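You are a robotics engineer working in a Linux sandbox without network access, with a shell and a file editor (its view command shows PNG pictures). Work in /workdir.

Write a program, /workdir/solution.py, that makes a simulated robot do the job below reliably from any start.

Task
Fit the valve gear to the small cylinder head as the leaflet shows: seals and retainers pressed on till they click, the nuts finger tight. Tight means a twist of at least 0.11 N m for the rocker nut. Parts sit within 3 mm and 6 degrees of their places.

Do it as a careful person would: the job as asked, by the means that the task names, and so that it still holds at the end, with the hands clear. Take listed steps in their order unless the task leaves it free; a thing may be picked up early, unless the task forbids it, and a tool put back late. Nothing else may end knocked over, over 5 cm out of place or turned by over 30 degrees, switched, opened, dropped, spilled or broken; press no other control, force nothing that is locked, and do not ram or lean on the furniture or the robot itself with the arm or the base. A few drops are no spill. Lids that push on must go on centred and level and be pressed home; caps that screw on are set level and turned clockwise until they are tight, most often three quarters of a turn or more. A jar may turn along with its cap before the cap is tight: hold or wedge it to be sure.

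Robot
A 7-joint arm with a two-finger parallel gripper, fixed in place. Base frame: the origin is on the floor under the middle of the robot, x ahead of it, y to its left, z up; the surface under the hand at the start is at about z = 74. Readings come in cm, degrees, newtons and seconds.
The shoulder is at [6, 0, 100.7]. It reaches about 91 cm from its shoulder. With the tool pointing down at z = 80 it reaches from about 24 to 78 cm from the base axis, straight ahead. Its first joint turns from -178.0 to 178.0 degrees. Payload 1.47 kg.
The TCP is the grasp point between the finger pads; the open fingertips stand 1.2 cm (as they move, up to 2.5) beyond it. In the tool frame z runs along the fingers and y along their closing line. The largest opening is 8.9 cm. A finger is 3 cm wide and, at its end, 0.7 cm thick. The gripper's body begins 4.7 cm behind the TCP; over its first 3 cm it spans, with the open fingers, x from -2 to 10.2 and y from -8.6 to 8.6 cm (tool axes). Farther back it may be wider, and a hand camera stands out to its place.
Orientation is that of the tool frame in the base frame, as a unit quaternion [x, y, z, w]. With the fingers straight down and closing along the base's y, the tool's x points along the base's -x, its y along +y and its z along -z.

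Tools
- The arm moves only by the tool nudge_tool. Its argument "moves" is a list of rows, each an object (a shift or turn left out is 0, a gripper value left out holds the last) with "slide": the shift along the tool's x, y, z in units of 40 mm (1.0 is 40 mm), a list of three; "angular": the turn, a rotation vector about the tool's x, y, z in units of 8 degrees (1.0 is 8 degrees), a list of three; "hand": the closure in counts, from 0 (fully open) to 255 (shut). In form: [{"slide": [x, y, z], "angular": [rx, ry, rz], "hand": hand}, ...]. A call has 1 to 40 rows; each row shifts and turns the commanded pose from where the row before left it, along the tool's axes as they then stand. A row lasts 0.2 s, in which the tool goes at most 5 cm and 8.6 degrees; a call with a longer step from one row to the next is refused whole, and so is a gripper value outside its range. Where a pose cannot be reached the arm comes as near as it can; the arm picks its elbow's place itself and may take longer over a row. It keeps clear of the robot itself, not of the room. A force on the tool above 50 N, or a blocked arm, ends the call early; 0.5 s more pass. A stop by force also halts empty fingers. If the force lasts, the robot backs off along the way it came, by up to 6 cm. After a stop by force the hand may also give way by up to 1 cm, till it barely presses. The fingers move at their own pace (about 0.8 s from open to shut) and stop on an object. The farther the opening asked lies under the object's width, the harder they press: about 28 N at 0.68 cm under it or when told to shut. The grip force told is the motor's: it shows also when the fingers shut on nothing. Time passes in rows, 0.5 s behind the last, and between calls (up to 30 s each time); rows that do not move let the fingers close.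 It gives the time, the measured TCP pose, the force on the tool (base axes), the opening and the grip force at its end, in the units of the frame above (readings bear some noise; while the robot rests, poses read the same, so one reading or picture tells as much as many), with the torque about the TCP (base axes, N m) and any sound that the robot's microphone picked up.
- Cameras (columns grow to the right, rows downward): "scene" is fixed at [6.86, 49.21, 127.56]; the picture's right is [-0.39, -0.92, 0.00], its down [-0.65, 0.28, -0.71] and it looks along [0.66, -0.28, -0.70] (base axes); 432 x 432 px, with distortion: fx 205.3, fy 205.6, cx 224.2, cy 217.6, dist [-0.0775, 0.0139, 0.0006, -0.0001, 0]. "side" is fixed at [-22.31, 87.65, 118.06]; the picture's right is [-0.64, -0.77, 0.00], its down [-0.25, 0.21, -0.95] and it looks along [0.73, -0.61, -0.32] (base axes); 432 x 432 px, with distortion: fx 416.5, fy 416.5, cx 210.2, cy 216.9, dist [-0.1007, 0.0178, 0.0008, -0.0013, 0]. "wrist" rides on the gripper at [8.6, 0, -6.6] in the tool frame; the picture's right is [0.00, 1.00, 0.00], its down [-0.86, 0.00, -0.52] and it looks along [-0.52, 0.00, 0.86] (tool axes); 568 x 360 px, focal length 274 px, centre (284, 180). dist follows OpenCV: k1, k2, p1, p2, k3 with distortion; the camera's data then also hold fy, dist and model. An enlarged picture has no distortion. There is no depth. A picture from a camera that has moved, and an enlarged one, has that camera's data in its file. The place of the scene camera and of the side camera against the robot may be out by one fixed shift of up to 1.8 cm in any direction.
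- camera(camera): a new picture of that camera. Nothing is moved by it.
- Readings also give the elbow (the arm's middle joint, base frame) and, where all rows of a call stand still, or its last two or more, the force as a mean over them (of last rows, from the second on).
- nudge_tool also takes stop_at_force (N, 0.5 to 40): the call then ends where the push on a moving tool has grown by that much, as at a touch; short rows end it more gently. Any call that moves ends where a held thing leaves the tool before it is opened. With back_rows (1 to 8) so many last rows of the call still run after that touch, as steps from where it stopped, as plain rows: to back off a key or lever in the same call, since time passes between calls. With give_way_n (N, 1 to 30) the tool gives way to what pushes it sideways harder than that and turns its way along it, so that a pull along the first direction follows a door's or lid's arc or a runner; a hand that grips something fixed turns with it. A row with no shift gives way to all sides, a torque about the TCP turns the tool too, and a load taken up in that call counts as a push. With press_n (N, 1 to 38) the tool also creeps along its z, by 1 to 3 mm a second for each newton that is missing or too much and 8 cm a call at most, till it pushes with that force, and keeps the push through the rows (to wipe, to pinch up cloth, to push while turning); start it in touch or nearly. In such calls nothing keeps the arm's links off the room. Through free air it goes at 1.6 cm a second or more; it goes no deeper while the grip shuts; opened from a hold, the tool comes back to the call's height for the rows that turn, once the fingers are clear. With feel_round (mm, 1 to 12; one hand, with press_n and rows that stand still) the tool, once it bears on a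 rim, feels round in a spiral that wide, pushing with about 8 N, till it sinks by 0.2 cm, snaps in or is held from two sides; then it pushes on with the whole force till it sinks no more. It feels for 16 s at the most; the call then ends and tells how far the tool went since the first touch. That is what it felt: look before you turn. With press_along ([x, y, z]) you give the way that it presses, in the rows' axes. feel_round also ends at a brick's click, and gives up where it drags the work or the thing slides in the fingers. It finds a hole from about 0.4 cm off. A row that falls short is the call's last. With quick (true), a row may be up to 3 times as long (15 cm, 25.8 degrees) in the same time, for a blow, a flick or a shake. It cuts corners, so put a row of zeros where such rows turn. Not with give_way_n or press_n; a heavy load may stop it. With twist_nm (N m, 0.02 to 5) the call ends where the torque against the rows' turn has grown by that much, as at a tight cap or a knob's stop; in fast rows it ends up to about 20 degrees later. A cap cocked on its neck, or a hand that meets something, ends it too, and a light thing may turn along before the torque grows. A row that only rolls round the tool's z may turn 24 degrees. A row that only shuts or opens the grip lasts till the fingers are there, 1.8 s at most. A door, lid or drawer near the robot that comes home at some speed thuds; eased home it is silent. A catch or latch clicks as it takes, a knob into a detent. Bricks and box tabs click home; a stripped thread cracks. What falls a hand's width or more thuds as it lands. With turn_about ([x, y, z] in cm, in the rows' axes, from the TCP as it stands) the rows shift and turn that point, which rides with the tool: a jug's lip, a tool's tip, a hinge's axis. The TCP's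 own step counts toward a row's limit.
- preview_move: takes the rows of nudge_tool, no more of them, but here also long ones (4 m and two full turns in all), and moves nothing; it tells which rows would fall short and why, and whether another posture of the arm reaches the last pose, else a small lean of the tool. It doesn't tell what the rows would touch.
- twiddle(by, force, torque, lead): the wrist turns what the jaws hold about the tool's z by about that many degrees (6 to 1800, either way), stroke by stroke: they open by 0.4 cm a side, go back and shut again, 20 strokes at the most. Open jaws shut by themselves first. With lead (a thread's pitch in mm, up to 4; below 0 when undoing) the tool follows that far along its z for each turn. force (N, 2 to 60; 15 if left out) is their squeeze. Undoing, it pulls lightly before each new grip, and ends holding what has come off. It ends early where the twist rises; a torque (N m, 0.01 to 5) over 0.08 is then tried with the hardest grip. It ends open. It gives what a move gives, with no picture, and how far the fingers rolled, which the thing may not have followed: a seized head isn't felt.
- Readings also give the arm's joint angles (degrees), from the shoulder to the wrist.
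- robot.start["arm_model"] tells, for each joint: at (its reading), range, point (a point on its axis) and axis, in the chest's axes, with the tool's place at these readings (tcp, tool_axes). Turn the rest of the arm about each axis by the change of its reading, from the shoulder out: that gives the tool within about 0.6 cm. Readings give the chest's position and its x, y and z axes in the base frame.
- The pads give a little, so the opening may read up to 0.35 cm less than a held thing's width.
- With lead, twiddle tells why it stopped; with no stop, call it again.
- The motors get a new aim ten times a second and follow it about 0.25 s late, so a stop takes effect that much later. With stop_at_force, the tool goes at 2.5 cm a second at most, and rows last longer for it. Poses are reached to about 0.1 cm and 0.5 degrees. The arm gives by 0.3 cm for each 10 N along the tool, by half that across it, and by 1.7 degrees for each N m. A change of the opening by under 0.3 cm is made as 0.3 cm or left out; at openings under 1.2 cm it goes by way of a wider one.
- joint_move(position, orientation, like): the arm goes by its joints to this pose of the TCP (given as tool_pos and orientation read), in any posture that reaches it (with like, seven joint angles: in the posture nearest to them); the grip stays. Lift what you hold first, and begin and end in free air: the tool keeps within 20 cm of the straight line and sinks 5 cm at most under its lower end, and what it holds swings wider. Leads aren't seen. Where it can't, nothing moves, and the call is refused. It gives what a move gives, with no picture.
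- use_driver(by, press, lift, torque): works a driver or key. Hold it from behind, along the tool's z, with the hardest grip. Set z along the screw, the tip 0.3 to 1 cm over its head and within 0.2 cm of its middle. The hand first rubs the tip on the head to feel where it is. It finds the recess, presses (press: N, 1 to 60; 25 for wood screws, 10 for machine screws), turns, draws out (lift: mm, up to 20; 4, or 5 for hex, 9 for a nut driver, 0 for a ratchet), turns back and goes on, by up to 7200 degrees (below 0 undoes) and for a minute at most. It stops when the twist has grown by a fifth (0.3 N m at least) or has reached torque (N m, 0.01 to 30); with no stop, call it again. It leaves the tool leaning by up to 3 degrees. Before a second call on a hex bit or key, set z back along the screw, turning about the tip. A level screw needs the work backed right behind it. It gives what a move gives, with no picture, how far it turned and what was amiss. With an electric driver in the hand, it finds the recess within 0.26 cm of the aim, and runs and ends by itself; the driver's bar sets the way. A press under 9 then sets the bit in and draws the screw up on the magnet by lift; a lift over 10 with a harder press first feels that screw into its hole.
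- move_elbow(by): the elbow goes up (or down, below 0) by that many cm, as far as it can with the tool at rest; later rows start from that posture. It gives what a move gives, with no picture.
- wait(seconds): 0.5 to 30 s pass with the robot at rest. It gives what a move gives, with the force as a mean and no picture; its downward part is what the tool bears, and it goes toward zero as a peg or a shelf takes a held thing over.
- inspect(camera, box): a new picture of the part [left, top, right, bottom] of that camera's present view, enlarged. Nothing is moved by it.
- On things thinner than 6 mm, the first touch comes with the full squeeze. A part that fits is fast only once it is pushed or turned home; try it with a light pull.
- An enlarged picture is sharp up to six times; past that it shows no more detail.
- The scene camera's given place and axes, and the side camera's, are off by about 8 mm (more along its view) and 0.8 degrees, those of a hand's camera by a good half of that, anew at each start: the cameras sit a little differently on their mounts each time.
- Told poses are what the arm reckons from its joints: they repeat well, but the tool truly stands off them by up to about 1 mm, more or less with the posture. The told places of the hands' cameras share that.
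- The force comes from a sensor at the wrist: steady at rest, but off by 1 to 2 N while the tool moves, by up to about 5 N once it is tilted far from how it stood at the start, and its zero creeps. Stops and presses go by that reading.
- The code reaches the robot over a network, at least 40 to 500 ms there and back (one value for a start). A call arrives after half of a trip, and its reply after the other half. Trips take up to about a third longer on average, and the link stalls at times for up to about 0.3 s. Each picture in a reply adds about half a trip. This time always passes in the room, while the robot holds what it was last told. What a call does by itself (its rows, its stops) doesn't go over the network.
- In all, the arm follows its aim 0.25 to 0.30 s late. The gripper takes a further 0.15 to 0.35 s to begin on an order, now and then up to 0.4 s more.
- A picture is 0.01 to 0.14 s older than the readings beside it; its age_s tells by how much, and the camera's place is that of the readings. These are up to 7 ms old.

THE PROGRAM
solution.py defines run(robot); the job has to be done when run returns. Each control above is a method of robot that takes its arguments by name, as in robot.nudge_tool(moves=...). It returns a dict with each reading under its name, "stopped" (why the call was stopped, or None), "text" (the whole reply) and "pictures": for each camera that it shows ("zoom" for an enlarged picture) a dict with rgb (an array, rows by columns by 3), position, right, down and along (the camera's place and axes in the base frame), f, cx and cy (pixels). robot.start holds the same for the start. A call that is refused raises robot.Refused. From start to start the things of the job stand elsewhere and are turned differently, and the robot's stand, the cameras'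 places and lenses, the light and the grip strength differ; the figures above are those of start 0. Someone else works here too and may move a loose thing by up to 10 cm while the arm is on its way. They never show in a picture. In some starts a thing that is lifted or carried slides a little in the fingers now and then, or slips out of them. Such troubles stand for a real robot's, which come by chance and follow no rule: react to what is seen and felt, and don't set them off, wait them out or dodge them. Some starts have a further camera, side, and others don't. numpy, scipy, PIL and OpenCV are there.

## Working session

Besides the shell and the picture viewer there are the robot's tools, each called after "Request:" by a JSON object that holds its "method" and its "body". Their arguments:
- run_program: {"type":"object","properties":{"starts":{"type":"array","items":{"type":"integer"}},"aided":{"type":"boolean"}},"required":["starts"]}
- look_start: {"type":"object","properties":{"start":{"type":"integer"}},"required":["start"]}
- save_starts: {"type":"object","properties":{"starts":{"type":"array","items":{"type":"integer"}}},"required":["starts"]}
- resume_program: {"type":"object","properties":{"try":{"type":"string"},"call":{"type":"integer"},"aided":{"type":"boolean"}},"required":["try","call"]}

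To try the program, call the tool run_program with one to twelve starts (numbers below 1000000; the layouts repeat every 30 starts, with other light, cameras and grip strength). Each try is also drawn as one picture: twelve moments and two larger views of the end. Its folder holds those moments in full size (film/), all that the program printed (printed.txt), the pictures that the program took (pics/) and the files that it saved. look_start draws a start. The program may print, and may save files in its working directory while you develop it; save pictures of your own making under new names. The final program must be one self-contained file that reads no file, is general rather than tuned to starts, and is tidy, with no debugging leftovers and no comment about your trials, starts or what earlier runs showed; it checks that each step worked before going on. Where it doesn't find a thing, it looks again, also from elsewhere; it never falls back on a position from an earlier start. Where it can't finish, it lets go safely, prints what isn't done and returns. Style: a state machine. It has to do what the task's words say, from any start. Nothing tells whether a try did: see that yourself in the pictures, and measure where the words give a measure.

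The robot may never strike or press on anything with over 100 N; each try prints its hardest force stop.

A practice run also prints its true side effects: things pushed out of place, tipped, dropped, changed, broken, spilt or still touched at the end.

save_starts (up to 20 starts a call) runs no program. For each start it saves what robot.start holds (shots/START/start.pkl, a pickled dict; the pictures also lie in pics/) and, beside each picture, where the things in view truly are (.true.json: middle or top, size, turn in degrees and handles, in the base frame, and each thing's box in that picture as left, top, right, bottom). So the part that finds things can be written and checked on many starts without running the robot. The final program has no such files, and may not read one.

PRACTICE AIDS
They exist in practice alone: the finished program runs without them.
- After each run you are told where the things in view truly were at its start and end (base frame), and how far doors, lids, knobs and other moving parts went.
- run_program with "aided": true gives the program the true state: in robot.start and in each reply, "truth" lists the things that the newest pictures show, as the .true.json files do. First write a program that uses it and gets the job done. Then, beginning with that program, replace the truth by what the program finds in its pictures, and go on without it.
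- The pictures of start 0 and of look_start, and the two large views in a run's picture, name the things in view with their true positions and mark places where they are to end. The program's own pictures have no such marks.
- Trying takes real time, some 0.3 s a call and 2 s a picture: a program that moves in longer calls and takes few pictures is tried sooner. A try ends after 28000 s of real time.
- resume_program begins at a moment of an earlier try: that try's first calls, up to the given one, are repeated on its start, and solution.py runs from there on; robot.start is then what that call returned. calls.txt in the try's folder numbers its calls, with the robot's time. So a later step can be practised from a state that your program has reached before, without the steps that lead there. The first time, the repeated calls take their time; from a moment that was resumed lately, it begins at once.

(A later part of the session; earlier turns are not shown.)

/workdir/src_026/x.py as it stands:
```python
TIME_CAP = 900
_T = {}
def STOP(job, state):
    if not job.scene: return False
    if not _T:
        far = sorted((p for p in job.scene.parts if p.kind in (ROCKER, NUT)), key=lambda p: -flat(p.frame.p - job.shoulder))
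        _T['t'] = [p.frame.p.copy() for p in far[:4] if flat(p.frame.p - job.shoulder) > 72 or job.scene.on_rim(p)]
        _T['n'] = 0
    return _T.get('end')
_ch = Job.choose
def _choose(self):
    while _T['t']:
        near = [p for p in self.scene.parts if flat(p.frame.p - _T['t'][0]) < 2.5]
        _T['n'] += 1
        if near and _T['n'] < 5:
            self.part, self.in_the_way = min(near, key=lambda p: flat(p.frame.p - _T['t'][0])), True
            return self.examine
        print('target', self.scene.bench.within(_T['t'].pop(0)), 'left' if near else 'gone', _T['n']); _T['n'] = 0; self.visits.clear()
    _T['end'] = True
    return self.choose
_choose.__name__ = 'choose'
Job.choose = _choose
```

```bash
cd /workdir; cat src/m0_base.py src/m1_arm.py
```

```text
"""Fits seals, springs, retainers, rocker arms and nuts to a small cylinder head.

Lengths are in cm, angles in degrees, forces in newtons; poses are in the robot's base frame.
"""
import functools
import itertools
from collections import Counter
from dataclasses import dataclass

import cv2
import numpy as np
from scipy import ndimage
from scipy.optimize import least_squares
from scipy.spatial.transform import Rotation

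UP = np.array([0.0, 0.0, 1.0])
BENCH_Z = 74.0


# ---------------------------------------------------------------------------------------------
# Geometry
# ---------------------------------------------------------------------------------------------

def turn(vector):
    """Rotation matrix of a rotation vector in degrees."""
    return cv2.Rodrigues(np.radians(np.asarray(vector, float)))[0]


def turn_between(a, b):
    """Rotation vector in degrees, in the axes of a, that takes orientation a to b."""
    return np.degrees(Rotation.from_matrix(a.T @ b).as_rotvec())


def heading(yaw):
    return np.array([np.cos(np.radians(yaw)), np.sin(np.radians(yaw)), 0.0])


def bearing(vector):
    return float(np.degrees(np.arctan2(vector[1], vector[0])))


def wrap(angle, period=360.0):
    return (angle + period / 2) % period - period / 2


def norm(vector):
    return float(np.linalg.norm(vector))


def flat(vector):
    """Length of a vector's horizontal part."""
    return float(np.hypot(vector[0], vector[1]))


def hand_axes(yaw, tilt=0.0):
    """Fingers down with the camera on the side `yaw`; a tilt above 0 swings the fingers that way."""
    return turn([0, 0, yaw + 180]) @ np.diag([-1.0, 1.0, -1.0]) @ turn([0, tilt, 0])


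def box(xs, ys, zs):
    """The corners of a box."""
    return np.array(list(itertools.product(xs, ys, zs)), float)


def ring(radius, heights, count=24, phase=0.0, centre=(0.0, 0.0)):
    """Points on circles about a vertical axis."""
    return np.array([radius * heading(phase + 360 * i / count) + [*centre, z]
                     for z in np.atleast_1d(heights) for i in range(count)])


@dataclass
class Pose:
    p: np.ndarray
    R: np.ndarray

    @staticmethod
    def level(x, y, z, yaw):
        return Pose(np.array([x, y, z], float), turn([0, 0, yaw]))

    def __matmul__(self, other):
        return Pose(self.p + self.R @ other.p, self.R @ other.R)

    def inverse(self):
        return Pose(-self.R.T @ self.p, self.R.T)

    def out(self, points):
        """Points of this frame in the outer frame."""
        return np.asarray(points, float) @ self.R.T + self.p

    def within(self, points):
        """Points of the outer frame in this frame."""
        return (np.asarray(points, float) - self.p) @ self.R

    def shifted(self, shift):
        return Pose(self.p + shift, self.R)

    def toward(self, other, share):
        return Pose(self.p + share * (other.p - self.p), self.R @ turn(share * turn_between(self.R, other.R)))

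    @property
    def yaw(self):
        return bearing(self.R[:, 0])


# ---------------------------------------------------------------------------------------------
# The arm
# ---------------------------------------------------------------------------------------------

OPEN = 8.88
CAMERA_MOUNT = Pose(np.array([8.635, 0.0, -6.6]),
                    np.array([[0.0, -0.8553, -0.5182], [1.0, 0.0, 0.0], [0.0, -0.5182, 0.8553]]))


def tip_reach(width):
    """How far the fingertips stand beyond the TCP at an opening."""
    return np.sqrt(5.5 ** 2 - (width / 2 - 0.895) ** 2) - 3.004


def finger_boxes(width):
    """The two pads and their backings in the tool frame, each as ranges along x, y and z."""
    tip, half = tip_reach(width), width / 2
    return [((-across, across), (side * half, side * (half + thick)), (tip - 4.0, tip - short))
            for side in (1, -1) for across, thick, short in ((1.55, 0.7, 0.0), (0.75, 1.35, 0.8))]


class Kinematics:
    def __init__(self, start):
        model = start["arm_model"]
        chest = np.array(start["chest position"], float)
        self.at = np.array(model["at"], float)
        self.limits = np.array(model["range"], float)
        self.points = np.array(model["point"], float) + chest
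        self.axes = np.array(model["axis"], float)
        self.axes /= np.linalg.norm(self.axes, axis=1, keepdims=True)
        self.tool = Pose(np.array(start["tool_pos"], float), Rotation.from_quat(start["orientation"]).as_matrix())
        self.shoulder = self.points[0]

    def forward(self, joints):
        """The tool's pose, and a point on each joint's axis and its direction."""
        R, t = np.eye(3), np.zeros(3)
        points, axes = np.empty((7, 3)), np.empty((7, 3))
        for i, change in enumerate(np.radians(joints - self.at)):
            points[i], axes[i] = R @ self.points[i] + t, R @ self.axes[i]
            step = cv2.Rodrigues(axes[i] * change)[0]
            R, t = step @ R, step @ (t - points[i]) + points[i]
        return Pose(R @ self.tool.p + t, R @ self.tool.R), points, axes

    def solve(self, pose, seed=None, margin=4.0):
        """Joint angles with the elbow up that reach the pose, or None."""
        low, high = self.limits[:, 0] + margin, self.limits[:, 1] - margin
        if seed is None:
            side = bearing(pose.p - 20 * pose.R[:, 2] - self.shoulder)
            roll = wrap(side - bearing(pose.R[:, 1]) - 90)
            seed = [side, 10, 0, 100, 0, max(15.0, 60 - np.degrees(np.arccos(-pose.R[2, 2]))), roll]
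        joints = np.clip(np.array(seed, float), low, high)
        for step in range(60):
            now, points, axes = self.forward(joints)
            error = np.r_[pose.p - now.p, 20 * cv2.Rodrigues(pose.R @ now.R.T)[0].ravel()]
            if norm(error) < 0.03 and step > 5:
                return joints
            if norm(error) > 2.0 and step > 22:
                break
            jacobian = np.r_[np.cross(axes, now.p - points).T, 20 * axes.T]
            pull = np.radians([0, 0, -0.3 * joints[2], 0, -0.1 * joints[4], 0, 0]) * (step < 12)
            inverse = jacobian.T @ np.linalg.inv(jacobian @ jacobian.T + np.eye(6))
            change = np.degrees(inverse @ (error - jacobian @ pull) + pull)
            joints = np.clip(joints + change * min(1.0, 20 / max(np.abs(change).max(), 1e-9)), low, high)
        return None


class Arm:
    """Moves the arm and keeps its latest readings and its commanded pose."""

    def __init__(self, robot):
        self.robot = robot
        self.model = Kinematics(robot.start)
        self.reply = robot.start
        self.aim = self.pose
        self.heard = ""

    @property
    def pose(self):
        return Pose(np.array(self.reply["tool_pos"], float), Rotation.from_quat(self.reply["orientation"]).as_matrix())

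    @property
    def joints(self):
        return np.array(self.reply["joint angles"], float)

    @property
    def width(self):
        return float(self.reply["width"])

    @property
    def stopped(self):
        return self.reply.get("stopped") or ""

    def note(self, reply):
        self.reply = reply
        self.heard += " " + str(reply.get("heard") or "")

    def settle(self, tolerance=0.2):
        """Comes to rest in free air, and takes the pose as its aim if the two have drifted apart."""
        self.note(self.robot.wait(seconds=0.5))
        if norm(turn_between(self.aim.R, self.pose.R)) > 1.0:
            self.aim = self.pose
        elif norm(self.aim.p - self.pose.p) > tolerance:
            self.aim = Pose(self.pose.p, self.aim.R)

    def swing(self, pose, joints):
        """Goes towards a pose by the joints; False if the robot refuses."""
        try:
            self.note(self.robot.joint_move(position=pose.p.tolist(), like=joints.tolist(),
                                            orientation=Rotation.from_matrix(pose.R).as_quat().tolist()))
        except self.robot.Refused:
            return False
        self.aim = self.pose if self.stopped else pose
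        return True

    def slide(self, pose, step=3.0, **options):
        """Goes to a pose in a straight line, `step` cm a row; False if it is stopped on the way."""
        start = self.aim
        shift, spin = pose.p - start.p, turn_between(start.R, pose.R)
        count = int(np.clip(np.ceil(max(norm(shift) / step, norm(spin) / 6)), 1, 40))
        rows = [{"slide": ((start.R @ turn(spin * i / count)).T @ shift / count / 4).tolist(),
                 "angular": (spin / count / 8).tolist()} for i in range(count)]
        self.note(self.robot.nudge_tool(moves=rows, **options))
        share = (self.pose.p - start.p) @ shift / max(shift @ shift, 1e-6) if self.stopped else 1.0
        self.aim = start.toward(pose, np.clip(share, 0, 1))
        return not self.stopped

    def rise(self, height, **options):
        return self.slide(self.aim.shifted(height * UP), **options)

    def feel_round(self, reach):
        """Pushes lightly along the fingers and spirals out by `reach` mm until the held part sinks."""
        self.note(self.robot.nudge_tool(moves=[{"slide": [0, 0, 0]}] * 10, press_n=10, feel_round=reach))
        self.aim = Pose(self.pose.p, self.aim.R)

    def grip(self, width):
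        self.note(self.robot.nudge_tool(moves=[{"hand": float(np.clip(255 * (1 - width / OPEN), 0, 255))}]))

    def twiddle(self, **options):
        self.note(self.robot.twiddle(**options))
        self.aim = self.pose
```

```bash
cd /workdir; cat src/m2_head.py src/m3_parts.py
```

```text
# ---------------------------------------------------------------------------------------------
# Pictures, the cylinder head and the hand camera's true mounting
# ---------------------------------------------------------------------------------------------

PICTURE = np.array([568, 360])
FOCAL = 274.4

# The head's frame lies in the middle of its deck, x from the valves towards the studs.
DECK_Z = BENCH_Z + 6.55
STATIONS = (-8.7, -2.9, 2.9, 8.7)
PORTS = ("EX", "IN", "IN", "EX")
STEM_X, STEM_TIP = -2.6, 5.8
STUD_X, STUD_TIP = 1.2, 7.8
HOLES = np.array([(-4.6, y, 0) for y in (-11.3, 0, 11.3)]
                 + [(4.6, y, 0) for y in (-11.3, -5.8, 0, 5.8, 11.3)]
                 + [(3.8, y, 0) for y in STATIONS])
HOLE_RADII = np.array([0.385] * 8 + [0.485] * 4)


def disc(diameter):
    size = max(1, int(diameter) // 2 * 2 + 1)
    return cv2.getStructuringElement(cv2.MORPH_ELLIPSE, (size, size))


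class View:
    """A picture of the hand camera. `error` is the shared, estimated fault of its mounting."""

    def __init__(self, picture, tool, width, error):
        self.rgb = np.asarray(picture["rgb"])
        self.grey = self.rgb.astype(np.float32).mean(axis=2)
        self.logs = np.log(cv2.GaussianBlur(self.rgb.astype(np.float32), (0, 0), 0.8) + 10)
        self.size = np.array(self.grey.shape[::-1])
        self.f = float(picture["f"])
        self.centre = np.array([picture["cx"], picture["cy"]], float) - 0.5
        self.tool, self.width, self.error = tool, width, error

    def camera(self, error=None):
        error = self.error if error is None else error
        return self.tool @ CAMERA_MOUNT @ Pose(error[:3], turn(error[3:]))

    def project(self, points, camera=None):
        local = (camera or self.camera()).within(points)
        return local[..., :2] / np.maximum(local[..., 2:], 0.5) * self.f + self.centre

    def on_level(self, pixels, z):
        """Where the rays through these pixels meet the height z."""
        camera, pixels = self.camera(), np.asarray(pixels, float)
        rays = np.concatenate([(pixels - self.centre) / self.f, np.ones_like(pixels[..., :1])], -1) @ camera.R.T
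        return camera.p + rays * (z - camera.p[2]) / np.minimum(rays[..., 2:], -1e-3)

    def scale(self, point):
        """Pixels per cm at a point."""
        return self.f / max(self.camera().within(point)[2], 1.0)

    def shows(self, points, border=2):
        pixels = self.project(points)
        return np.all((pixels >= border) & (pixels <= self.size - 1 - border), axis=-1)

    def sample(self, image, points):
        """Values of an image (of this view's size) at points in space."""
        pixels = self.project(points).astype(np.float32)
        grid = pixels.reshape(-1, pixels.shape[-2], 2)
        values = cv2.remap(np.asarray(image, np.float32), grid[..., 0], grid[..., 1], cv2.INTER_LINEAR)
        return values.reshape(pixels.shape[:-1] + image.shape[2:])


class Camera:
    """Takes pictures with the hand camera."""

    def __init__(self, robot, arm):
        self.robot, self.arm = robot, arm
        self.error = np.zeros(6)
        self.slants = []

    def view(self, point=None, half=0.0):
        """The whole picture, or an enlargement that reaches `half` cm above and below a point."""
        self.arm.settle()
        tool = self.arm.pose
        if point is None:
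            picture = self.robot.camera(camera="wrist")["pictures"]["wrist"]
        else:
            local = (tool @ CAMERA_MOUNT).within(point)
            reach = np.clip(FOCAL * half / local[2] / PICTURE[1], 0.085, 0.5) * PICTURE
            middle = np.clip(local[:2] / local[2] * FOCAL + PICTURE / 2, reach, PICTURE - reach)
            frame = np.r_[middle - reach, middle + reach].tolist()
            picture = self.robot.inspect(camera="wrist", box=frame)["pictures"]["zoom"]
        # The camera's axes are told more finely than the tool's, but with a constant slant against them.
        axes = Rotation.from_matrix(np.column_stack([picture[axis] for axis in ("right", "down", "along")]))
        told = axes.as_matrix() @ CAMERA_MOUNT.R.T
        self.slants.append(told @ turn_between(tool.R, told))
        return View(picture, Pose(tool.p, turn(-np.mean(self.slants, axis=0)) @ told), self.arm.width, self.error)


def level_grid(frame, x_range, y_range, step):
    """Points of a frame's x-y plane; the first index runs along x."""
    x, y = np.meshgrid(np.arange(*x_range, step), np.arange(*y_range, step), indexing="ij")
    return frame.out(np.stack([x, y, np.zeros_like(x)], -1))


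def find_circle(view, frame, radius, reach, image=None):
    """The middle of a dark, round spot in a frame's x-y plane within `reach` of its origin, or None."""
    image = view.grey if image is None else image
    step, pixel = 0.05, 1 / view.scale(frame.p)
    half = radius + reach + 0.25
    patch = view.sample(image, level_grid(frame, (-half, half + 0.01), (-half, half + 0.01), step))
    spread = np.hypot(*np.mgrid[-1:1:2j * round(radius / step + 5) + 1j, -1:1:2j * round(radius / step + 5) + 1j])
    spread *= round(radius / step + 5) * step
    inner, outer = (spread < radius) & (spread > 0.4 * radius), (spread > radius) & (spread < radius + 0.2)
    contrast = cv2.matchTemplate(np.log(patch + 15), (outer / outer.sum() - inner / inner.sum()).astype(np.float32),
                                 cv2.TM_CCORR)
    middle = (np.array(np.unravel_index(contrast.argmax(), contrast.shape)) + len(spread) // 2) * step - half
    angles = np.linspace(0, 2 * np.pi, 32, endpoint=False)
    spokes = np.column_stack([np.cos(angles), np.sin(angles)])
    span = max(0.12, 1.3 * pixel)
    radii = np.linspace(max(radius - span, 0.03), radius + span, 25)
    for _ in range(2):
        points = frame.out(np.pad(middle + spokes[:, None] * radii[:, None], ((0, 0), (0, 0), (0, 1))))
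        if not view.shows(points).all():
            return None
        profiles = view.sample(image, points)
        rise = np.diff(profiles, axis=1)
        rise = np.maximum(rise - 0.5 * rise.max(axis=1, keepdims=True), 0) + 1e-9
        edges = rise @ (radii[1:] + radii[:-1]) / 2 / rise.sum(axis=1)
        good = profiles[:, 0] < 0.8 * profiles[:, -1]
        terms = np.column_stack([spokes, np.ones(len(spokes))])
        for _ in range(2):
            if good.mean() < 0.75:
                return None
            circle = np.linalg.lstsq(terms[good], edges[good], rcond=None)[0]
            good &= np.abs(terms @ circle - edges) < 0.025 + 0.3 * pixel
        middle = middle + circle[:2]
    if good.mean() < 0.75 or abs(circle[2] - radius) > 0.05 + 0.4 * pixel:
        return None
    return frame.out([*middle, 0])


def guess_head(view, near, reach, swing):
    """The likeliest pose of the hole pattern within `reach` and `swing` of a pose, or None."""
    step, edge = 0.2, 64
    half = reach + edge * step
    grid = level_grid(Pose.level(*near.p[:2], DECK_Z, 0), (-half, half), (-half, half), step)
    deck = view.sample(view.grey, grid)
    around = cv2.morphologyEx(deck, cv2.MORPH_CLOSE, disc(1.5 / step))
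    spots = np.clip(1 - deck / np.maximum(around, 20), 0, 0.5) * (around > 20)
    spots = cv2.dilate(cv2.GaussianBlur(spots, (0, 0), 1.0), disc(3)) - 1.5 * cv2.GaussianBlur(spots, (0, 0), 5.0)
    best, size = (1.2, None), len(spots) - 2 * edge
    for yaw in near.yaw + np.arange(-swing, swing + 0.1, 1.5):
        shifts = np.rint(HOLES @ turn([0, 0, yaw]).T / step).astype(int) + edge
        score = sum(spots[i:i + size, j:j + size] for i, j, _ in shifts)
        i, j = np.unravel_index(score.argmax(), score.shape)
        if score[i, j] > best[0]:
            best = score[i, j], Pose.level(*grid[i + edge, j + edge], yaw)
    return best[1]


def find_holes(view, head):
    """The numbers and pixels of the deck's holes that a view shows near their expected places."""
    spots = {number: find_circle(view, head.shifted(head.R @ hole), radius, 0.4)
             for number, (hole, radius) in enumerate(zip(HOLES, HOLE_RADII)) if view.shows(head.out(hole))}
    numbers = [number for number, spot in spots.items() if spot is not None]
    return numbers, np.array([view.project(spots[number]) for number in numbers])


def fit_head(views, head, calibrate=False):
    """The head's pose from its holes, or None; `calibrate` also refines the camera's mounting."""
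    error = views[0].error
    seen = []
    for view in views:
        holes = find_holes(view, head)
        if len(holes[0]) < 6:
            holes = max(holes, find_holes(view, guess_head(view, head, 3.0, 3.0) or head), key=lambda h: len(h[0]))
        if len(holes[0]) >= 3:
            seen.append((view, *holes))
    if len(seen) < (3 if calibrate else 1):
        return None

    def misfit(x):
        pose, mounting = Pose.level(*x[:4]), x[4:10] if calibrate else error
        rows = [(x[2:3] - DECK_Z) / 0.04]
        if calibrate:
            rows += [mounting[:3] / 0.5, mounting[3:] / 0.4, x[10:] / 0.03]
        for k, (view, numbers, pixels) in enumerate(seen):
            camera = view.camera(mounting).shifted(x[10 + 3 * k:13 + 3 * k] if calibrate else 0)
            rows.append((view.project(pose.out(HOLES[numbers]), camera) - pixels).ravel() / 0.2)
        return np.concatenate(rows)

    start = np.r_[head.p, head.yaw, error, np.zeros(3 * len(seen))] if calibrate else np.r_[head.p, head.yaw]
    fit = least_squares(misfit, least_squares(misfit, start).x, loss="soft_l1", f_scale=2.0)
    head = Pose.level(*fit.x[:4])
    if calibrate:
        error[:] = fit.x[4:10]
    off = np.concatenate([np.linalg.norm(view.on_level(pixels, head.p[2]) - head.out(HOLES[numbers]), axis=1)
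                          for view, numbers, pixels in seen])
    return head if np.percentile(off, 75) < 0.2 else None

# ---------------------------------------------------------------------------------------------
# The parts, and fitting their shapes to outlines in pictures
# ---------------------------------------------------------------------------------------------

@dataclass(eq=False)
class Grip:
    """A way to hold a resting part: the jaws' line as an angle in the part's level frame.

    If it `turns`, the part can be righted about that line; on `curved` sides the pads must reach below its middle.
    """
    angle: float
    width: float
    offset: float = 0.0
    turns: bool = True
    curved: bool = False


@dataclass(eq=False)
class Stance:
    """A way to rest on a level surface; the look of the part repeats every `period` degrees of yaw.

    Turned by `swing` degrees and let go, the part falls into a stance that is nearer to upright.
    """
    name: str
    axes: np.ndarray
    period: float
    grips: list
    swing: float = 0.0


@dataclass
class Seat:
    """Where a part goes, in the head's frame: its post's x and tip, and the height of its lower end.

    It `waits` that much higher until it is pressed or screwed home. The fingertips hold it `lift` above its
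    lower end and, `gap` apart, bear on its top face.
    """
    x: float
    tip: float
    z: float
    lift: float
    gap: float
    waits: float = 0.0
    clicks: bool = False

    @property
    def hover(self):
        """How high above its place the part is brought in."""
        return STUD_TIP + 3.0 - self.z


@dataclass(eq=False)
class Kind:
    """A sort of part. Its frame lies at the lower end of its bore, z up as it is to be fitted.

    `rims` are the radii of the round edges on its top face. A mark is (points, other points, their
    normal, whether the two look different); with `by_hue`, light and shade don't count for that.
    A shape with hollows is also given as convex `pieces`.
    """
    name: str
    colour: str
    hull: np.ndarray
    stances: list
    seat: Seat = None
    rims: tuple = ()
    marks: tuple = ()
    pieces: tuple = ()
    by_hue: bool = False
    reversible: bool = False

    @property
    def height(self):
        return self.hull[:, 2].max()

    def nearest_stance(self, axes):
        """The stance into which a part with this orientation falls; from a balance it falls upright."""
        up = axes[2] if self is ROCKER else [-flat(axes[2]), 0, abs(axes[2, 2]) if self.reversible else axes[2, 2]]
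        return max(self.stances, key=lambda stance: stance.axes[2] @ up + 0.05 * (stance.name == "up"))


UPRIGHT, LYING, INVERTED = np.eye(3), turn([0, 90, 0]), turn([180, 0, 0])


def all_round(width, step=15):
    return [Grip(angle, width) for angle in range(0, 180, step)]


def seal(colour):
    return Kind(colour + " seal", colour, np.r_[ring(0.77, (0, 0.85)), ring(0.7, 1.35)],
                [Stance("up", UPRIGHT, 0, all_round(1.55)), Stance("down", INVERTED, 0, all_round(1.55), 85),
                 Stance("side", LYING, 360, [Grip(90, 1.55, curved=True), Grip(0, 1.35, turns=False)], 72)],
                Seat(STEM_X, STEM_TIP, 1.05, lift=0.15, gap=0.92, waits=0.12, clicks=True),
                rims=(0.71, 0.33),
                marks=[(ring(0.6, 1.35, 12), ring(0.45, 1.35, 12), UP, False),
                       (ring(0.66, 0, 12), ring(0.45, 0, 12), -UP, True)]
                + [([0.77 * side + 0.65 * UP], [0.77 * side + z * UP], side, z < 0.5)
                   for side in ring(1.0, 0, 12) for z in (0.3, 1.05)])


def rocker():
    def bar(*sections):
        return np.concatenate([box([x], (-half, half), (low, high)) for x, half, low, high in sections])

    pieces = (ring(1.05, (0, 1.6)), bar((0.7, 0.72, 0.2, 1.57), (3.03, 0.63, 0.42, 1.48)),
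              bar((-0.7, 0.72, 0.3, 1.57), (-2.2, 0.68, 0.43, 1.53), (-4.37, 0.61, 0.62, 1.22)),
              bar((-3.25, 0.58, 0.23, 0.7), (-4.35, 0.58, 0.27, 0.7)))
    level = [Grip(90, 2.15, turns=False), Grip(0, 7.4, -0.67)]
    faces = [(1.4 * UP, UP), (0.3 * UP, -UP)] + [(0.9 * UP + 0.65 * heading(a), heading(a)) for a in (90, -90)]
    return Kind("rocker arm", "red", np.concatenate(pieces),
                [Stance("up", UPRIGHT, 360, level), Stance("down", INVERTED, 360, level, 85)]
                + [Stance("side", turn([side, 0, 0]), 360, [Grip(90, 1.6, turns=False), level[1]], 75)
                   for side in (90, -90)],
                Seat(STUD_X, STUD_TIP, 5.25, lift=0.3, gap=1.2),
                rims=(1.06, 0.45), pieces=pieces, by_hue=True,
                marks=[([spot + [1.6, 0, 0]], [spot + [x, 0, 0]], normal, x > 0 and normal is UP)
                       for spot, normal in faces for x in (2.55, -3.85)])


GREEN_SEAL, YELLOW_SEAL, ROCKER = seal("green"), seal("yellow"), rocker()
SPRING = Kind("spring", "dark", np.r_[ring(1.27, (0.2, 4.2)), ring(1.0, (0, 4.4))],
              [Stance("up", UPRIGHT, 0, all_round(2.6)),
               Stance("side", LYING, 180, [Grip(90, 2.6, curved=True), Grip(0, 4.4, turns=False)], 82)],
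              Seat(STEM_X, STEM_TIP, 0.05, lift=2.0, gap=1.2), reversible=True)
RETAINER = Kind("retainer", "yellow", np.r_[ring(0.9, 0), ring(1.33, (0.7, 0.9))],
                [Stance("up", UPRIGHT, 0, all_round(2.7)), Stance("down", INVERTED, 0, all_round(2.7), 90)],
                Seat(STEM_X, STEM_TIP, 4.15, lift=0.2, gap=1.2, waits=0.12, clicks=True),
                rims=(1.33, 0.58), by_hue=True,
                marks=[(ring(0.78, z, 12), ring(0.46, z, 12), normal, z > 0) for z, normal in ((0.9, UP), (0, -UP))])
NUT = Kind("nut", "dark", ring(0.91, (0, 2.0), 6, 30),
           [Stance("up", UPRIGHT, 60, all_round(1.6, 60)),
            Stance("side", LYING, 180, [Grip(90, 1.85, curved=True), Grip(0, 2.0, turns=False)], 74)],
           Seat(STUD_X, STUD_TIP, 6.85, lift=0.5, gap=1.2, waits=0.75),
           rims=(0.4,), reversible=True,
           marks=[(ring(0.62, z, 6), ring(0.2, z, 6), normal, True) for z, normal in ((2.0, UP), (0, -UP))]
           + [([0.8 * side + z * UP], [0.8 * side + UP], side, False) for side in ring(1.0, 0, 6) for z in (0.3, 1.7)])
KINDS = (GREEN_SEAL, YELLOW_SEAL, SPRING, RETAINER, ROCKER, NUT)
TRAY = Kind("tray", "", box((-9.15, 9.15), (-11.25, 11.25), (0.0, 1.05)), [Stance("up", UPRIGHT, 180, [])])
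LEAFLET = Kind("leaflet", "", np.r_[box((0, 26), (-21.1, 21.1), [0]), box([12.6], (-21.1, 21.1), [27])],
               [Stance("up", UPRIGHT, 180, [])])


@dataclass(eq=False)
class Part:
    """A thing at rest, `sure` once seen whole from close by; `frame` is level, on its support under its bore's middle."""
    kind: Kind
    stance: Stance
    frame: Pose
    misfit: float = 0.0
    sure: bool = False
    tries: int = 0

    @property
    def pose(self):
        axes = self.stance.axes
        middle = axes @ UP * self.kind.height / 2
        return self.frame @ Pose(-middle * [1, 1, 0] - UP * (self.kind.hull @ axes[2]).min(), axes)

    @property
    def hull(self):
        return self.pose.out(self.kind.hull)

    @property
    def middle(self):
        return self.pose.out(UP * self.kind.height / 2)

    def at(self, frame):
        return Part(self.kind, self.stance, frame, self.misfit, self.sure, self.tries)

    def distance(self, other):
        """How far apart two parts are, end for end or not; infinite if their colours differ."""
        mine, theirs = (part.hull.min(axis=0) + part.hull.max(axis=0) for part in (self, other))
        return flat(mine - theirs) / 2 if self.kind.colour == other.kind.colour else np.inf


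def colour_masks(rgb, bench_colour):
    """Which pixels have which colour, judged against the bench's so that light and cast drop out."""
    logs = np.log(cv2.GaussianBlur(rgb.astype(np.float32), (0, 0), 0.9) + 6) - np.log(bench_colour + 6)
    red, blue, light = logs[..., 0] - logs[..., 1], logs[..., 2] - logs[..., 1], logs.mean(axis=2)
    masks = {"green": (red < -0.28) & (blue < -0.12),
             "yellow": (red > 0.2) & (red < 0.75) & (blue < np.interp(light, (0.3, 0.7), (-0.33, -0.1))),
             "red": (red > 0.55) & (blue > -0.33),
             "blue": (blue > 0.38) & (red < 0.1),
             "white": (np.abs(red - 0.27) < 0.1) & (np.abs(blue - 0.07) < 0.09) & (light > -0.3),
             "bench": np.hypot(red, blue) < 0.13}
    seam = ndimage.binary_dilation(masks["blue"], disc(7)) & ndimage.binary_dilation(masks["bench"], disc(7))
    masks["dark"] = ((blue > np.interp(light, (-0.9, -0.3), (0.06, 0.165))) & (blue < 0.36) & (light < 0.3)
                     & (red > np.interp(light, (-1.2, -0.7), (-0.2, 0.08))) & (red < 0.36) & ~(seam & (red < 0.08)))
    return masks


def paint(view, hulls, margin=0.0):
    """The mask of a view's pixels that convex bodies cover, widened by a margin."""
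    mask, camera = np.zeros(view.size[::-1], np.uint8), view.camera()
    for hull in hulls:
        depths = camera.within(hull)[:, 2] - 3.0
        ahead, behind = np.flatnonzero(depths > 0), np.flatnonzero(depths <= 0)
        cuts = [hull[a] + (hull[b] - hull[a]) * depths[a] / (depths[a] - depths[b]) for a in ahead for b in behind]
        if len(ahead):
            pixels = view.project([*hull[ahead], *cuts], camera)
            corners = cv2.convexHull(pixels.astype(np.float32)).round().astype(np.int32)
            cv2.fillConvexPoly(mask, corners, 1)
            if margin:
                cv2.polylines(mask, [corners], True, 1, max(1, round(2 * margin * view.f / (3.0 + depths.max()))))
    return mask > 0


DIRECTIONS = ring(1.0, 0, 36)[:, :2]
CLOSE_SCALE = 18.0


class Outline:
    """How far a patch of a picture reaches in each direction, and where it may go on unseen."""

    def __init__(self, view, patch, hidden):
        edge = np.concatenate(cv2.findContours(patch.astype(np.uint8), cv2.RETR_EXTERNAL, cv2.CHAIN_APPROX_NONE)[0])
        edge = edge[:, 0]
        reach = edge @ DIRECTIONS.T
        cut = cv2.dilate(hidden.astype(np.uint8), disc(5), borderValue=1)[edge[:, 1], edge[:, 0]] > 0
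        self.view, self.patch, self.hidden = view, patch, hidden
        self.middle = (edge.min(axis=0) + edge.max(axis=0)) / 2
        self.reach = reach.max(axis=0) + 0.3
        self.whole = reach[cut].max(axis=0, initial=-np.inf) < self.reach - 1.3
        self.camera = view.camera()

    def misfit(self, hull):
        """By how many cm a body's outline overshoots this one in each direction."""
        over = (self.view.project(hull, self.camera) @ DIRECTIONS.T).max(axis=0) - self.reach
        return np.where(self.whole, over, np.minimum(over, 0)) * self.camera.within(hull[0])[2] / self.view.f

    def matches(self, hull):
        return np.abs(self.misfit(hull)).max() < 0.35


def fit_part(part, outlines, give=0.03):
    """The part moved so that it matches the outlines; its height may change by about `give`."""
    shape = part.frame.within(part.hull)

    def frame(x):
        return Pose.level(*(part.frame.p + x[:3]), part.frame.yaw + 20 * x[3] * bool(part.stance.period))

    def misfit(x):
        hull = frame(x).out(shape)
        return np.concatenate([outline.misfit(hull) for outline in outlines] + [x * [0.005, 0.005, 0.1 / give, 0.005]])

    fit = least_squares(misfit, np.zeros(4), loss="soft_l1", f_scale=0.08, ftol=1e-3, xtol=1e-3, max_nfev=25)
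    fitted = part.at(frame(fit.x))
    fitted.sure = any(one.view.scale(part.frame.p) > CLOSE_SCALE and one.whole.mean() > 0.75 for one in outlines)
    fitted.misfit = float(np.sqrt(np.sum(fit.fun ** 2) / max(sum(outline.whole.sum() for outline in outlines), 1)))
    return fitted


def wrong_marks(part, view):
    """The share of the part's visible marks that a view contradicts."""
    pose, votes = part.pose, []
    sight = view.camera().p - part.middle
    for points, others, normal, differs in part.kind.marks:
        points, others = pose.out(points), pose.out(others)
        if pose.R @ normal @ sight > 0.7 * norm(sight) and view.shows(np.r_[points, others]).all():
            change = view.sample(view.logs, points) - view.sample(view.logs, others)
            contrast = np.ptp(change, axis=1) / 2 if part.kind.by_hue else np.abs(change).max(axis=1)
            votes.append(abs(np.clip(contrast / 0.25 - 0.4, 0, 1).mean() - differs))
    return float(np.mean(votes)) if votes else 0.25


def wrong_area(part, outline):
    """The share of a part's area by which its pieces and a patch differ."""
    if not part.kind.pieces:
        return 0.0
    shape = paint(outline.view, [part.pose.out(piece) for piece in part.kind.pieces])
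    return ((shape ^ outline.patch) & ~outline.hidden).sum() / max(shape.sum(), 1)


def find_top(view, pose, kind, reach):
    """The pose shifted sideways so that the rims of the top face lie on a view's edges, and how strong these are."""
    step = 0.025
    span, edge = round(reach / step), round(max(kind.rims) / step) + 4
    half = (span + edge + 0.5) * step
    top = pose.shifted(pose.R[:, 2] * kind.height)
    patch = view.sample(view.logs, level_grid(top, (step / 2 - half, half), (step / 2 - half, half), step))
    slopes = np.gradient(cv2.GaussianBlur(patch, (0, 0), 1.0), step, axis=(0, 1))
    score = np.zeros((2 * span + 1, 2 * span + 1))
    for radius, (x, y, _) in itertools.product(kind.rims, ring(1.0, 0, 48)):
        i, j = edge + round(radius * x / step), edge + round(radius * y / step)
        window = np.s_[i:i + len(score), j:j + len(score)]
        score += np.sqrt(np.abs(slopes[0][window] * x + slopes[1][window] * y).max(axis=2)) / 48 / len(kind.rims)
    peak = np.array(np.unravel_index(cv2.GaussianBlur(score, (0, 0), 1.0).argmax(), score.shape))
    return pose.shifted(pose.R[:, :2] @ (peak - span) * step), float(score.max() / np.median(score))


def recognise(outline, kinds, support):
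    """The part of one of these kinds that explains an outline best; `support` gives a ray's foot."""
    view, fits = outline.view, []
    for kind in kinds:
        for stance in kind.stances:
            foot = support(view, outline.middle, kind, stance)
            for yaw in np.arange(0, max(stance.period, 1), 30 if stance.period <= 60 else 60):
                fits.append(fit_part(Part(kind, stance, Pose.level(*foot, yaw)), [outline]))
    least = min(part.misfit for part in fits)
    return min((part for part in fits if part.misfit < least + 0.15),
               key=lambda part: part.misfit + 0.2 * wrong_marks(part, view) + 0.5 * wrong_area(part, outline))
```

```bash
cd /workdir; cat src/m4_scene.py; cat src/dbg.py; cat src/x.py
```

```text
# ---------------------------------------------------------------------------------------------
# What stands on the bench
# ---------------------------------------------------------------------------------------------

TRAY_FLOOR, TRAY_RIM, PEG_SEAT, PEG_TOP = BENCH_Z + np.array([0.8, 1.05, 1.27, 2.2])
PEG_RADII = {"blue": 0.9, "white": 0.45}
PEGS = {"blue": [(0.0, y, 0) for y in (-8.1, -2.7, 2.7, 8.1)], "white": [(5.2, y, 0) for y in (-8.1, -2.7, 2.7, 8.1)]}
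BENCH_DEPTH = 56.0
HEAD_BODY = box((-5.9, 5.9), (-12.7, 12.7), (-6.6, 0.0))
HEAD_FOOT = box((-6.2, 6.2), (-13.0, 13.0), (-6.6, -5.6))


def patches(mask, least):
    """The connected patches of a mask that have at least so many pixels."""
    count, labels, stats, _ = cv2.connectedComponentsWithStats(mask.astype(np.uint8))
    return [labels == i for i in range(1, count) if stats[i, cv2.CC_STAT_AREA] >= least]


def tidy(mask, speck, gap):
    """A mask without its specks and with its gaps closed; both sizes in pixels."""
    mask = cv2.morphologyEx(mask.astype(np.uint8), cv2.MORPH_OPEN, disc(speck))
    return ndimage.binary_fill_holes(cv2.morphologyEx(mask, cv2.MORPH_CLOSE, disc(gap), borderValue=0) | mask)


def plugged(mask, most):
    """A mask with its holes of up to so many pixels filled, so that a thin ring doesn't pass for specks."""
    _, labels, stats, _ = cv2.connectedComponentsWithStats(1 - cv2.dilate(mask.astype(np.uint8), disc(5)))
    holes = (stats[:, cv2.CC_STAT_AREA] <= most)[labels] & (labels > 0)
    return mask | ndimage.binary_dilation(holes, disc(7))


def trimmed(patch, thickness):
    """A patch without the spurs that shadows add to it; its corners stay."""
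    core = cv2.morphologyEx(patch.astype(np.uint8), cv2.MORPH_OPEN, disc(thickness))
    body = patch & (cv2.dilate(core, disc(0.42 * thickness)) > 0)
    return body if body.sum() > 0.88 * patch.sum() else patch


class Scene:
    def __init__(self, head, view):
        self.head = head
        self.bench = Pose.level(*head.p[:2], BENCH_Z, head.yaw)
        around = view.sample(view.rgb, level_grid(self.bench, (-16, 16), (-50, 50), 1.0)).reshape(-1, 3)
        self.bench_colour = np.median(around[around[:, 1] > np.maximum(1.15 * around[:, 0], 0.9 * around[:, 2])], 0)
        self.front, self.sides = -20.0, (-60.0, 60.0)
        self.trays, self.leaflet, self.parts, self.load = {}, None, [], None
        self.stacks, self.misses = [[] for _ in STATIONS], []

    def head_hulls(self):
        hulls = [HEAD_BODY, HEAD_FOOT]
        for y, stack in zip(STATIONS, self.stacks):
            hulls += [ring(0.95, (0, 2.5), 12, centre=(STEM_X, y)), ring(0.3, (0, STEM_TIP), 8, centre=(STEM_X, y)),
                      ring(1.3, (0, 5.2), 12, centre=(STUD_X, y)), ring(0.4, (0, STUD_TIP), 8, centre=(STUD_X, y))]
            hulls += [kind.hull + [kind.seat.x, y, kind.seat.z] for kind in stack]
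        return [self.head.out(hull) for hull in hulls]

    def hidden(self, view):
        """The pixels in which no part on the bench can be made out."""
        top = self.bench.out(box((self.front + 0.1, self.front + BENCH_DEPTH), self.sides, [0]))
        bodies = self.head_hulls() + [view.tool.out(box(*ranges)) for ranges in finger_boxes(view.width)]
        bodies += [self.leaflet.hull] if self.leaflet else []
        load = [] if self.load is None else [view.tool.out(self.load)]
        return ~paint(view, [top]) | paint(view, bodies, 0.15) | paint(view, load, 0.6)

    def tray_under(self, point, margin=0.0):
        inside = [tray for tray in self.trays.values()
                  if (np.abs(tray.frame.within(point))[:2] < TRAY.hull[-1, :2] + margin).all()]
        return inside[0] if inside else None

    def pegs(self, colour):
        return self.trays[colour].frame.out(PEGS[colour]) if colour in self.trays else np.zeros((0, 3))

    def foot(self, view, pixel, kind, stance):
        """Where a thing whose middle is seen at a pixel stands."""
        lift = np.ptp(kind.hull @ stance.axes[2]) / 2
        point = view.on_level(pixel, PEG_SEAT + lift)
        if kind is RETAINER and any(flat(point - peg) < 0.8 for peg in self.pegs("blue")):
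            return point - lift * UP
        point = view.on_level(pixel, TRAY_FLOOR + lift)
        return (point if self.tray_under(point) else view.on_level(pixel, BENCH_Z + lift)) - lift * UP

    def on_rim(self, part):
        """Whether a part may be propped on a tray's rim or pins."""
        hull = part.hull
        if any(self.tray_under(point, 0.15) for point in hull) and not all(self.tray_under(p, -0.5) for p in hull):
            return True
        outline = cv2.convexHull(hull[:, :2].astype(np.float32))
        return any(cv2.pointPolygonTest(outline, pin[:2].tolist(), True) > -0.3 for pin in self.pegs("white"))

    def find_furniture(self, views):
        """Measures the bench's edges, the trays and the leaflet in whole pictures."""
        masks = [colour_masks(view.rgb, self.bench_colour) for view in views]
        grid = level_grid(self.bench, (-30, 10), (-75, 75), 0.1)
        green = np.max([view.sample(mask["bench"], grid) for view, mask in zip(views, masks)], axis=0) > 0.5
        rows, columns = np.flatnonzero(green.sum(axis=1) > 400), np.flatnonzero(green.sum(axis=0) > 60)
        if len(rows) and len(columns):
            self.front, self.sides = -30 + 0.1 * rows[0], (-75 + 0.1 * columns[0], -75 + 0.1 * columns[-1])
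        self.trays, self.leaflet, found = {}, None, {}
        for view, mask in zip(views, masks):
            hidden = self.hidden(view)
            for colour in ("blue", "white"):
                for patch in patches(tidy(mask[colour] & ~hidden, 3, 1), 150 * view.scale(self.bench.p) ** 2):
                    outline = Outline(view, patch, hidden)
                    spots = self.bench.within(view.on_level(np.argwhere(patch)[:, ::-1], BENCH_Z))
                    kind, middle = (LEAFLET if colour == "white" and spots[:, 0].min() > 4 else TRAY), spots.mean(0)
                    if kind is LEAFLET:
                        outline.whole &= DIRECTIONS @ view.camera().R[:, :2].T @ -self.bench.R[:, 0] > 0.3
                    fit = fit_part(Part(kind, kind.stances[0], self.bench.shifted(self.bench.R @ middle)), [outline])
                    if outline.whole.mean() > 0.2:
                        found.setdefault("leaflet" if kind is LEAFLET else colour, []).append((fit, outline))
        for name, fits in found.items():
            first = min(fits, key=lambda fit: fit[0].misfit - fit[1].whole.mean())[0]
            thing = fit_part(first, [outline for part, outline in fits if flat(part.frame.p - first.frame.p) < 3])
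            if name == "leaflet":
                self.leaflet = thing
            else:
                self.trays[name] = thing

    def trays_moved(self, view):
        """Whether a view contradicts the known places of the trays."""
        masks = colour_masks(view.rgb, self.bench_colour)
        hulls = [tray.hull for tray in self.trays.values()]
        wrong = masks["bench"] & paint(view, hulls) | (masks["blue"] | masks["white"]) & ~paint(view, hulls)
        wrong &= ~self.hidden(view) & ~paint(view, [part.hull for part in self.parts], 0.5)
        scale = view.scale(view.on_level(view.size / 2, BENCH_Z))
        return tidy(wrong, 0.9 * scale, 1).sum() > 6 * scale ** 2

    def detect(self, view):
        """The loose parts in a view, each with its outline."""
        masks, hidden = colour_masks(view.rgb, self.bench_colour), self.hidden(view)
        scale, found = view.scale(view.on_level(view.size / 2, BENCH_Z)), []
        coloured = np.any([masks[colour] for colour in ("yellow", "red", "green", "white", "bench")], axis=0)
        masks["dark"] |= plugged(masks["dark"] & ~hidden, 5 * scale ** 2) & ~ndimage.binary_dilation(coloured, disc(7))
        for colour in ("yellow", "red", "green", "dark"):
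            kinds = [kind for kind in KINDS if kind.colour == colour]
            mask = tidy(masks[colour] & ~hidden, 3 + 2 * (scale > 35), (0.55 if colour == "dark" else 0.35) * scale)
            for patch in patches(mask, 0.9 * scale ** 2):
                patch = trimmed(patch, 1.1 * scale) if colour == "dark" and scale > CLOSE_SCALE else patch
                for part, outline in self.explain(view, patch, hidden, kinds):
                    shape = paint(view, [part.hull])
                    if (shape & patch).sum() > 0.45 * shape.sum():
                        found.append((part, outline))
            hidden = hidden | paint(view, [part.hull for part, _ in found if part.kind in kinds], 0.05)
        return found

    def explain(self, view, patch, hidden, kinds):
        """Reads a patch as one part or, if that fits badly, as two that touch."""
        outline = Outline(view, patch, hidden)
        if outline.whole.mean() < 0.35:
            return []
        best = [(recognise(outline, kinds, self.foot), outline)]
        if best[0][0].misfit < 0.25:
            return best
        pixels = np.argwhere(patch)
        along = (pixels - pixels.mean(axis=0)) @ np.linalg.eigh(np.cov(pixels.T))[1][:, 1]
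        for share in (25, 37, 50, 63, 75):
            half = np.zeros_like(patch)
            half[tuple(pixels[along < np.percentile(along, share)].T)] = True
            outlines = [Outline(view, one, hidden | patch & ~one) for one in (half, patch & ~half)]
            pair = [(recognise(outline, kinds, self.foot), outline) for outline in outlines]
            apart = pair[0][0].distance(pair[1][0]) > 0.4 * sum(part.stance.grips[0].width for part, _ in pair)
            if apart and sum(part.misfit + 0.1 for part, _ in pair) < sum(part.misfit + 0.1 for part, _ in best):
                best = pair
        return best

    def update(self, view):
        """Brings the list of loose parts in line with a view; gives what the view shows."""
        found, hidden = self.detect(view), self.hidden(view)
        for known in list(self.parts):
            same = [(part, outline) for part, outline in found if part.distance(known) < 1.4]
            if same and same[0][1].whole.mean() < 0.75 and known.misfit < 0.15 and same[0][1].matches(known.hull):
                found[found.index(same[0])] = known, same[0][1]
            elif same:
                same[0][0].tries = known.tries
            if same or (view.shows(known.hull).all() and view.sample(hidden, known.hull).mean() < 0.2):
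                self.parts.remove(known)
        self.parts += [part for part, _ in found]
        return found

    def measure(self, view, part):
        """A coloured part fitted to the patch that a view shows in its place, or None."""
        scale, fingers = view.scale(part.middle), [view.tool.out(box(*ranges)) for ranges in finger_boxes(view.width)]
        mask = tidy(colour_masks(view.rgb, self.bench_colour)[part.kind.colour], 3, 0.35 * scale)
        patch = mask & paint(view, [part.hull], 1.5)
        if patch.sum() < 0.3 * paint(view, [part.hull]).sum():
            return None
        return fit_part(part, [Outline(view, patch, paint(view, fingers, 0.15))])


# ======== DEV ONLY ========
import pickle as _pk, time as _tm, traceback as _tb
np.set_printoptions(suppress=True, linewidth=200, precision=2)
_log = None
def L(*a):
    print(*a, file=_log, flush=True)
def _name(st): return getattr(st, '__name__', str(st))
_J = {}
def _hf(p):
    j = _J['j']
    return np.round(j.head.within(p), 2) if j.head is not None else np.round(p, 2)
def _desc(p): return f"{p.kind.name}/{p.stance.name} at{np.round(_J['j'].scene.bench.within(p.frame.p),2)} yaw{p.frame.yaw:.0f} mf{p.misfit:.2f} tr{p.tries}"
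class _Spy:
    def __init__(s, robot): s.r = robot; s.start = robot.start; s.Refused = robot.Refused; s.n = 0; s.pics = 0; s.truth = []
    def __getattr__(s, name):
        def call(**k):
            try: r = getattr(s.r, name)(**k)
            except s.r.Refused as e:
                L('    REFUSED', name, str(e)[:200], np.round(k.get('like', 0)), 'from', _J['j'].arm.joints); raise
            s.n += 1
            if 'truth' in r and r.get('pictures'): s.truth = r['truth']
            if name in ('camera', 'inspect'): s.pics += 1; return r
            opts = {a: b for a, b in k.items() if a not in ('moves', 'position', 'orientation', 'like')}
            if name == 'nudge_tool' and 'hand' in k['moves'][0]: opts['hand'] = round(8.88 * (1 - k['moves'][0]['hand'] / 255), 2)
            ex = {a: r[a] for a in ('heard', 'fingers rolled', 'the tool went since the first touch') if r.get(a) is not None}
            if r.get('stopped'): ex['stop'] = r['stopped'][:110]
            if name == 'joint_move': ex['dq'] = int(np.abs(np.array(r['joint angles']) - k['like']).max())
            if name != 'wait' or ex: L(f"    c{s.n} t{r['time']} {name[:5]}{opts or ''} p{_hf(np.array(r['tool_pos']))} w{r['width']} F{r['ft_force']} {ex or ''}")
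            return r
        return call
_view0 = Camera.view
def _view(self, point=None, half=0.0):
    v = _view0(self, point, half); n = self.robot.pics
    L(f"    pic{n} half{half:.1f}")
    _pk.dump(dict(rgb=cv2.imencode('.png', v.rgb)[1], f=v.f, c=v.centre, tool=(v.tool.p, v.tool.R), width=v.width, error=v.error.copy(), truth=self.robot.truth, state=_J.get('state')), open(f'v{n:03d}.pkl', 'wb'))
    return v
Camera.view = _view
_top0 = find_top
def find_top(view, pose, kind, reach):
    p, st = _top0(view, pose, kind, reach); L(f"    find_top {kind.name} shift(tool){view.tool.R.T @ (p.p - pose.p)} strength {st:.2f}"); return p, st
_fh0 = fit_head
def fit_head(views, head, calibrate=False):
    h = _fh0(views, head, calibrate)
    L('    fit_head', None if h is None else (h.p.round(2), round(h.yaw, 2), 'shift', head.within(h.p).round(2), [len(find_holes(v, h)[0]) for v in views]), views[0].error if calibrate else ''); return h
_up0 = Scene.update
def _up(self, view):
    f = _up0(self, view)
    if _J.get('state') != 'survey': L('    sees', '; '.join(_desc(p) for p, _ in f))
    return f
Scene.update = _up
_me0 = Scene.measure
def _me(self, view, part):
    r = _me0(self, view, part); L('    measure', r and (_desc(r), round(wrap(r.frame.yaw - self.head.yaw), 1))); return r
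Scene.measure = _me
def _dump(job):
    sc = job.scene
    d = lambda p: (p.kind.name, p.kind.stances.index(p.stance), p.frame.p, p.frame.yaw, p.misfit, 25 * p.sure, p.tries)
    return dict(head=(job.head.p, job.head.yaw), colour=sc.bench_colour, front=sc.front, sides=sc.sides, trays={k: d(v) for k, v in sc.trays.items()}, leaflet=sc.leaflet and d(sc.leaflet), parts=[d(p) for p in sc.parts], stacks=[[k.name for k in st] for st in sc.stacks], error=job.camera.error.copy(), slants=job.camera.slants, left=len(job.steps), joints=job.arm.joints)
_print = print
def print(*a, **k):
    _print(*a, **k)
    if 'file' not in k and _log: _print('  SETBACK' if 'Setback' in str(a[0]) else '  PRINT', *a, file=_log, flush=True)
TIME_CAP, CALL_CAP = 3300, 1700
def run(robot):
    global _log
    _log = open('log.txt', 'w'); spy = _Spy(robot); job = _J['j'] = Job(spy)
    state = job.find_head; dumps = []
    if 'PREPARE' in globals(): state = PREPARE(job) or state
    t_first = robot.start['time']
    while state:
        if job.arm.reply['time'] - t_first > TIME_CAP or spy.n > CALL_CAP: print('DEV CAP reached'); break
        _J['state'] = was = _name(state); t0 = _tm.process_time()
        L(f"== {was} c{spy.n} step{20 - len(job.steps)} visits{job.visits.total()}")
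        if job.scene and was in ('examine', 'bring', 'recover', 'set_down'):
            dumps.append((spy.n, spy.pics, _dump(job))); _pk.dump(dumps, open('scenes.pkl', 'wb'))
            if was == 'examine': L('    part', _desc(job.part))
        try:
            state = job.advance(state)
            if was == 'survey' and job.scene:
                sc = job.scene
                L('    scene', sc.front, sc.sides, [_desc(t) for t in sc.trays.values()], sc.leaflet and _desc(sc.leaflet), [sum(p.kind is k for p in sc.parts) for k in KINDS])
            if _name(state) == 'pick':
                g = job.plan.grasp; rel = job.plan.release
                L(f"    plan tilt{g.tilt} yaw{wrap(g.yaw - bearing(g.pose.p - job.shoulder)):.0f} r{flat(g.pose.p - job.shoulder):.0f} w{g.width} {g.part.stance.name} op{g.opening:.1f} held{g.held.p}", rel and f"-> {_hf(rel.p)} tilt{np.degrees(np.arcsin(rel.R[2, 0])):.0f}")
        except Exception:
            L(_tb.format_exc()); raise
        if _tm.process_time() - t0 > 6: L(f'    cpu {_tm.process_time() - t0:.1f}')
        if 'STOP' in globals() and STOP(job, state): break
    L('END', len(job.steps)); _print('END left', len(job.steps), 'calls', spy.n, 'pics', spy.pics, 't', job.arm.reply['time'])
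TIME_CAP = 900
_T = {}
def STOP(job, state):
    return _T.get('end')
def _choose(self):
    if not _T:
        _T['k'] = [YELLOW_SEAL, SPRING, RETAINER, ROCKER, NUT]; _T['rng'] = np.random.default_rng(int(abs(self.head.p[0] * 100 + self.head.p[1] * 7)))
    while _T['k']:
        kind = _T['k'].pop(0)
        parts = [p for p in self.scene.parts if p.kind is kind and flat(p.frame.p - self.shoulder) < 70]
        if parts:
            self.part, self.in_the_way = min(parts, key=lambda p: flat(p.frame.p - self.head.p)), True
            return self.examine
    for x, y, yaw in ((0, -6, 0), (0, 6, 0), (0, -6, 60), (0, 6, -60)):
        point = self.head.out([x, y, 0])
        if self.look_at(point, 30, self.head.yaw + yaw): self.camera.view(point, 8)
    if self.look_at(self.head.p, 40, self.head.yaw): self.camera.view(self.head.p, 12)
    _T['end'] = True
    return self.choose
def _drop(self):
    g, r = self.grasp, _T['rng']
    pose = Pose(self.head.out([r.uniform(-4, 4), r.uniform(-11, 11), 13.5]), g.pose.R)
    self.go_above(pose, 0); self.let_go(); self.arm.settle()
    return self.choose
_choose.__name__ = 'choose'; _drop.__name__ = 'set_down'
Job.choose = _choose; Job.set_down = _drop
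```

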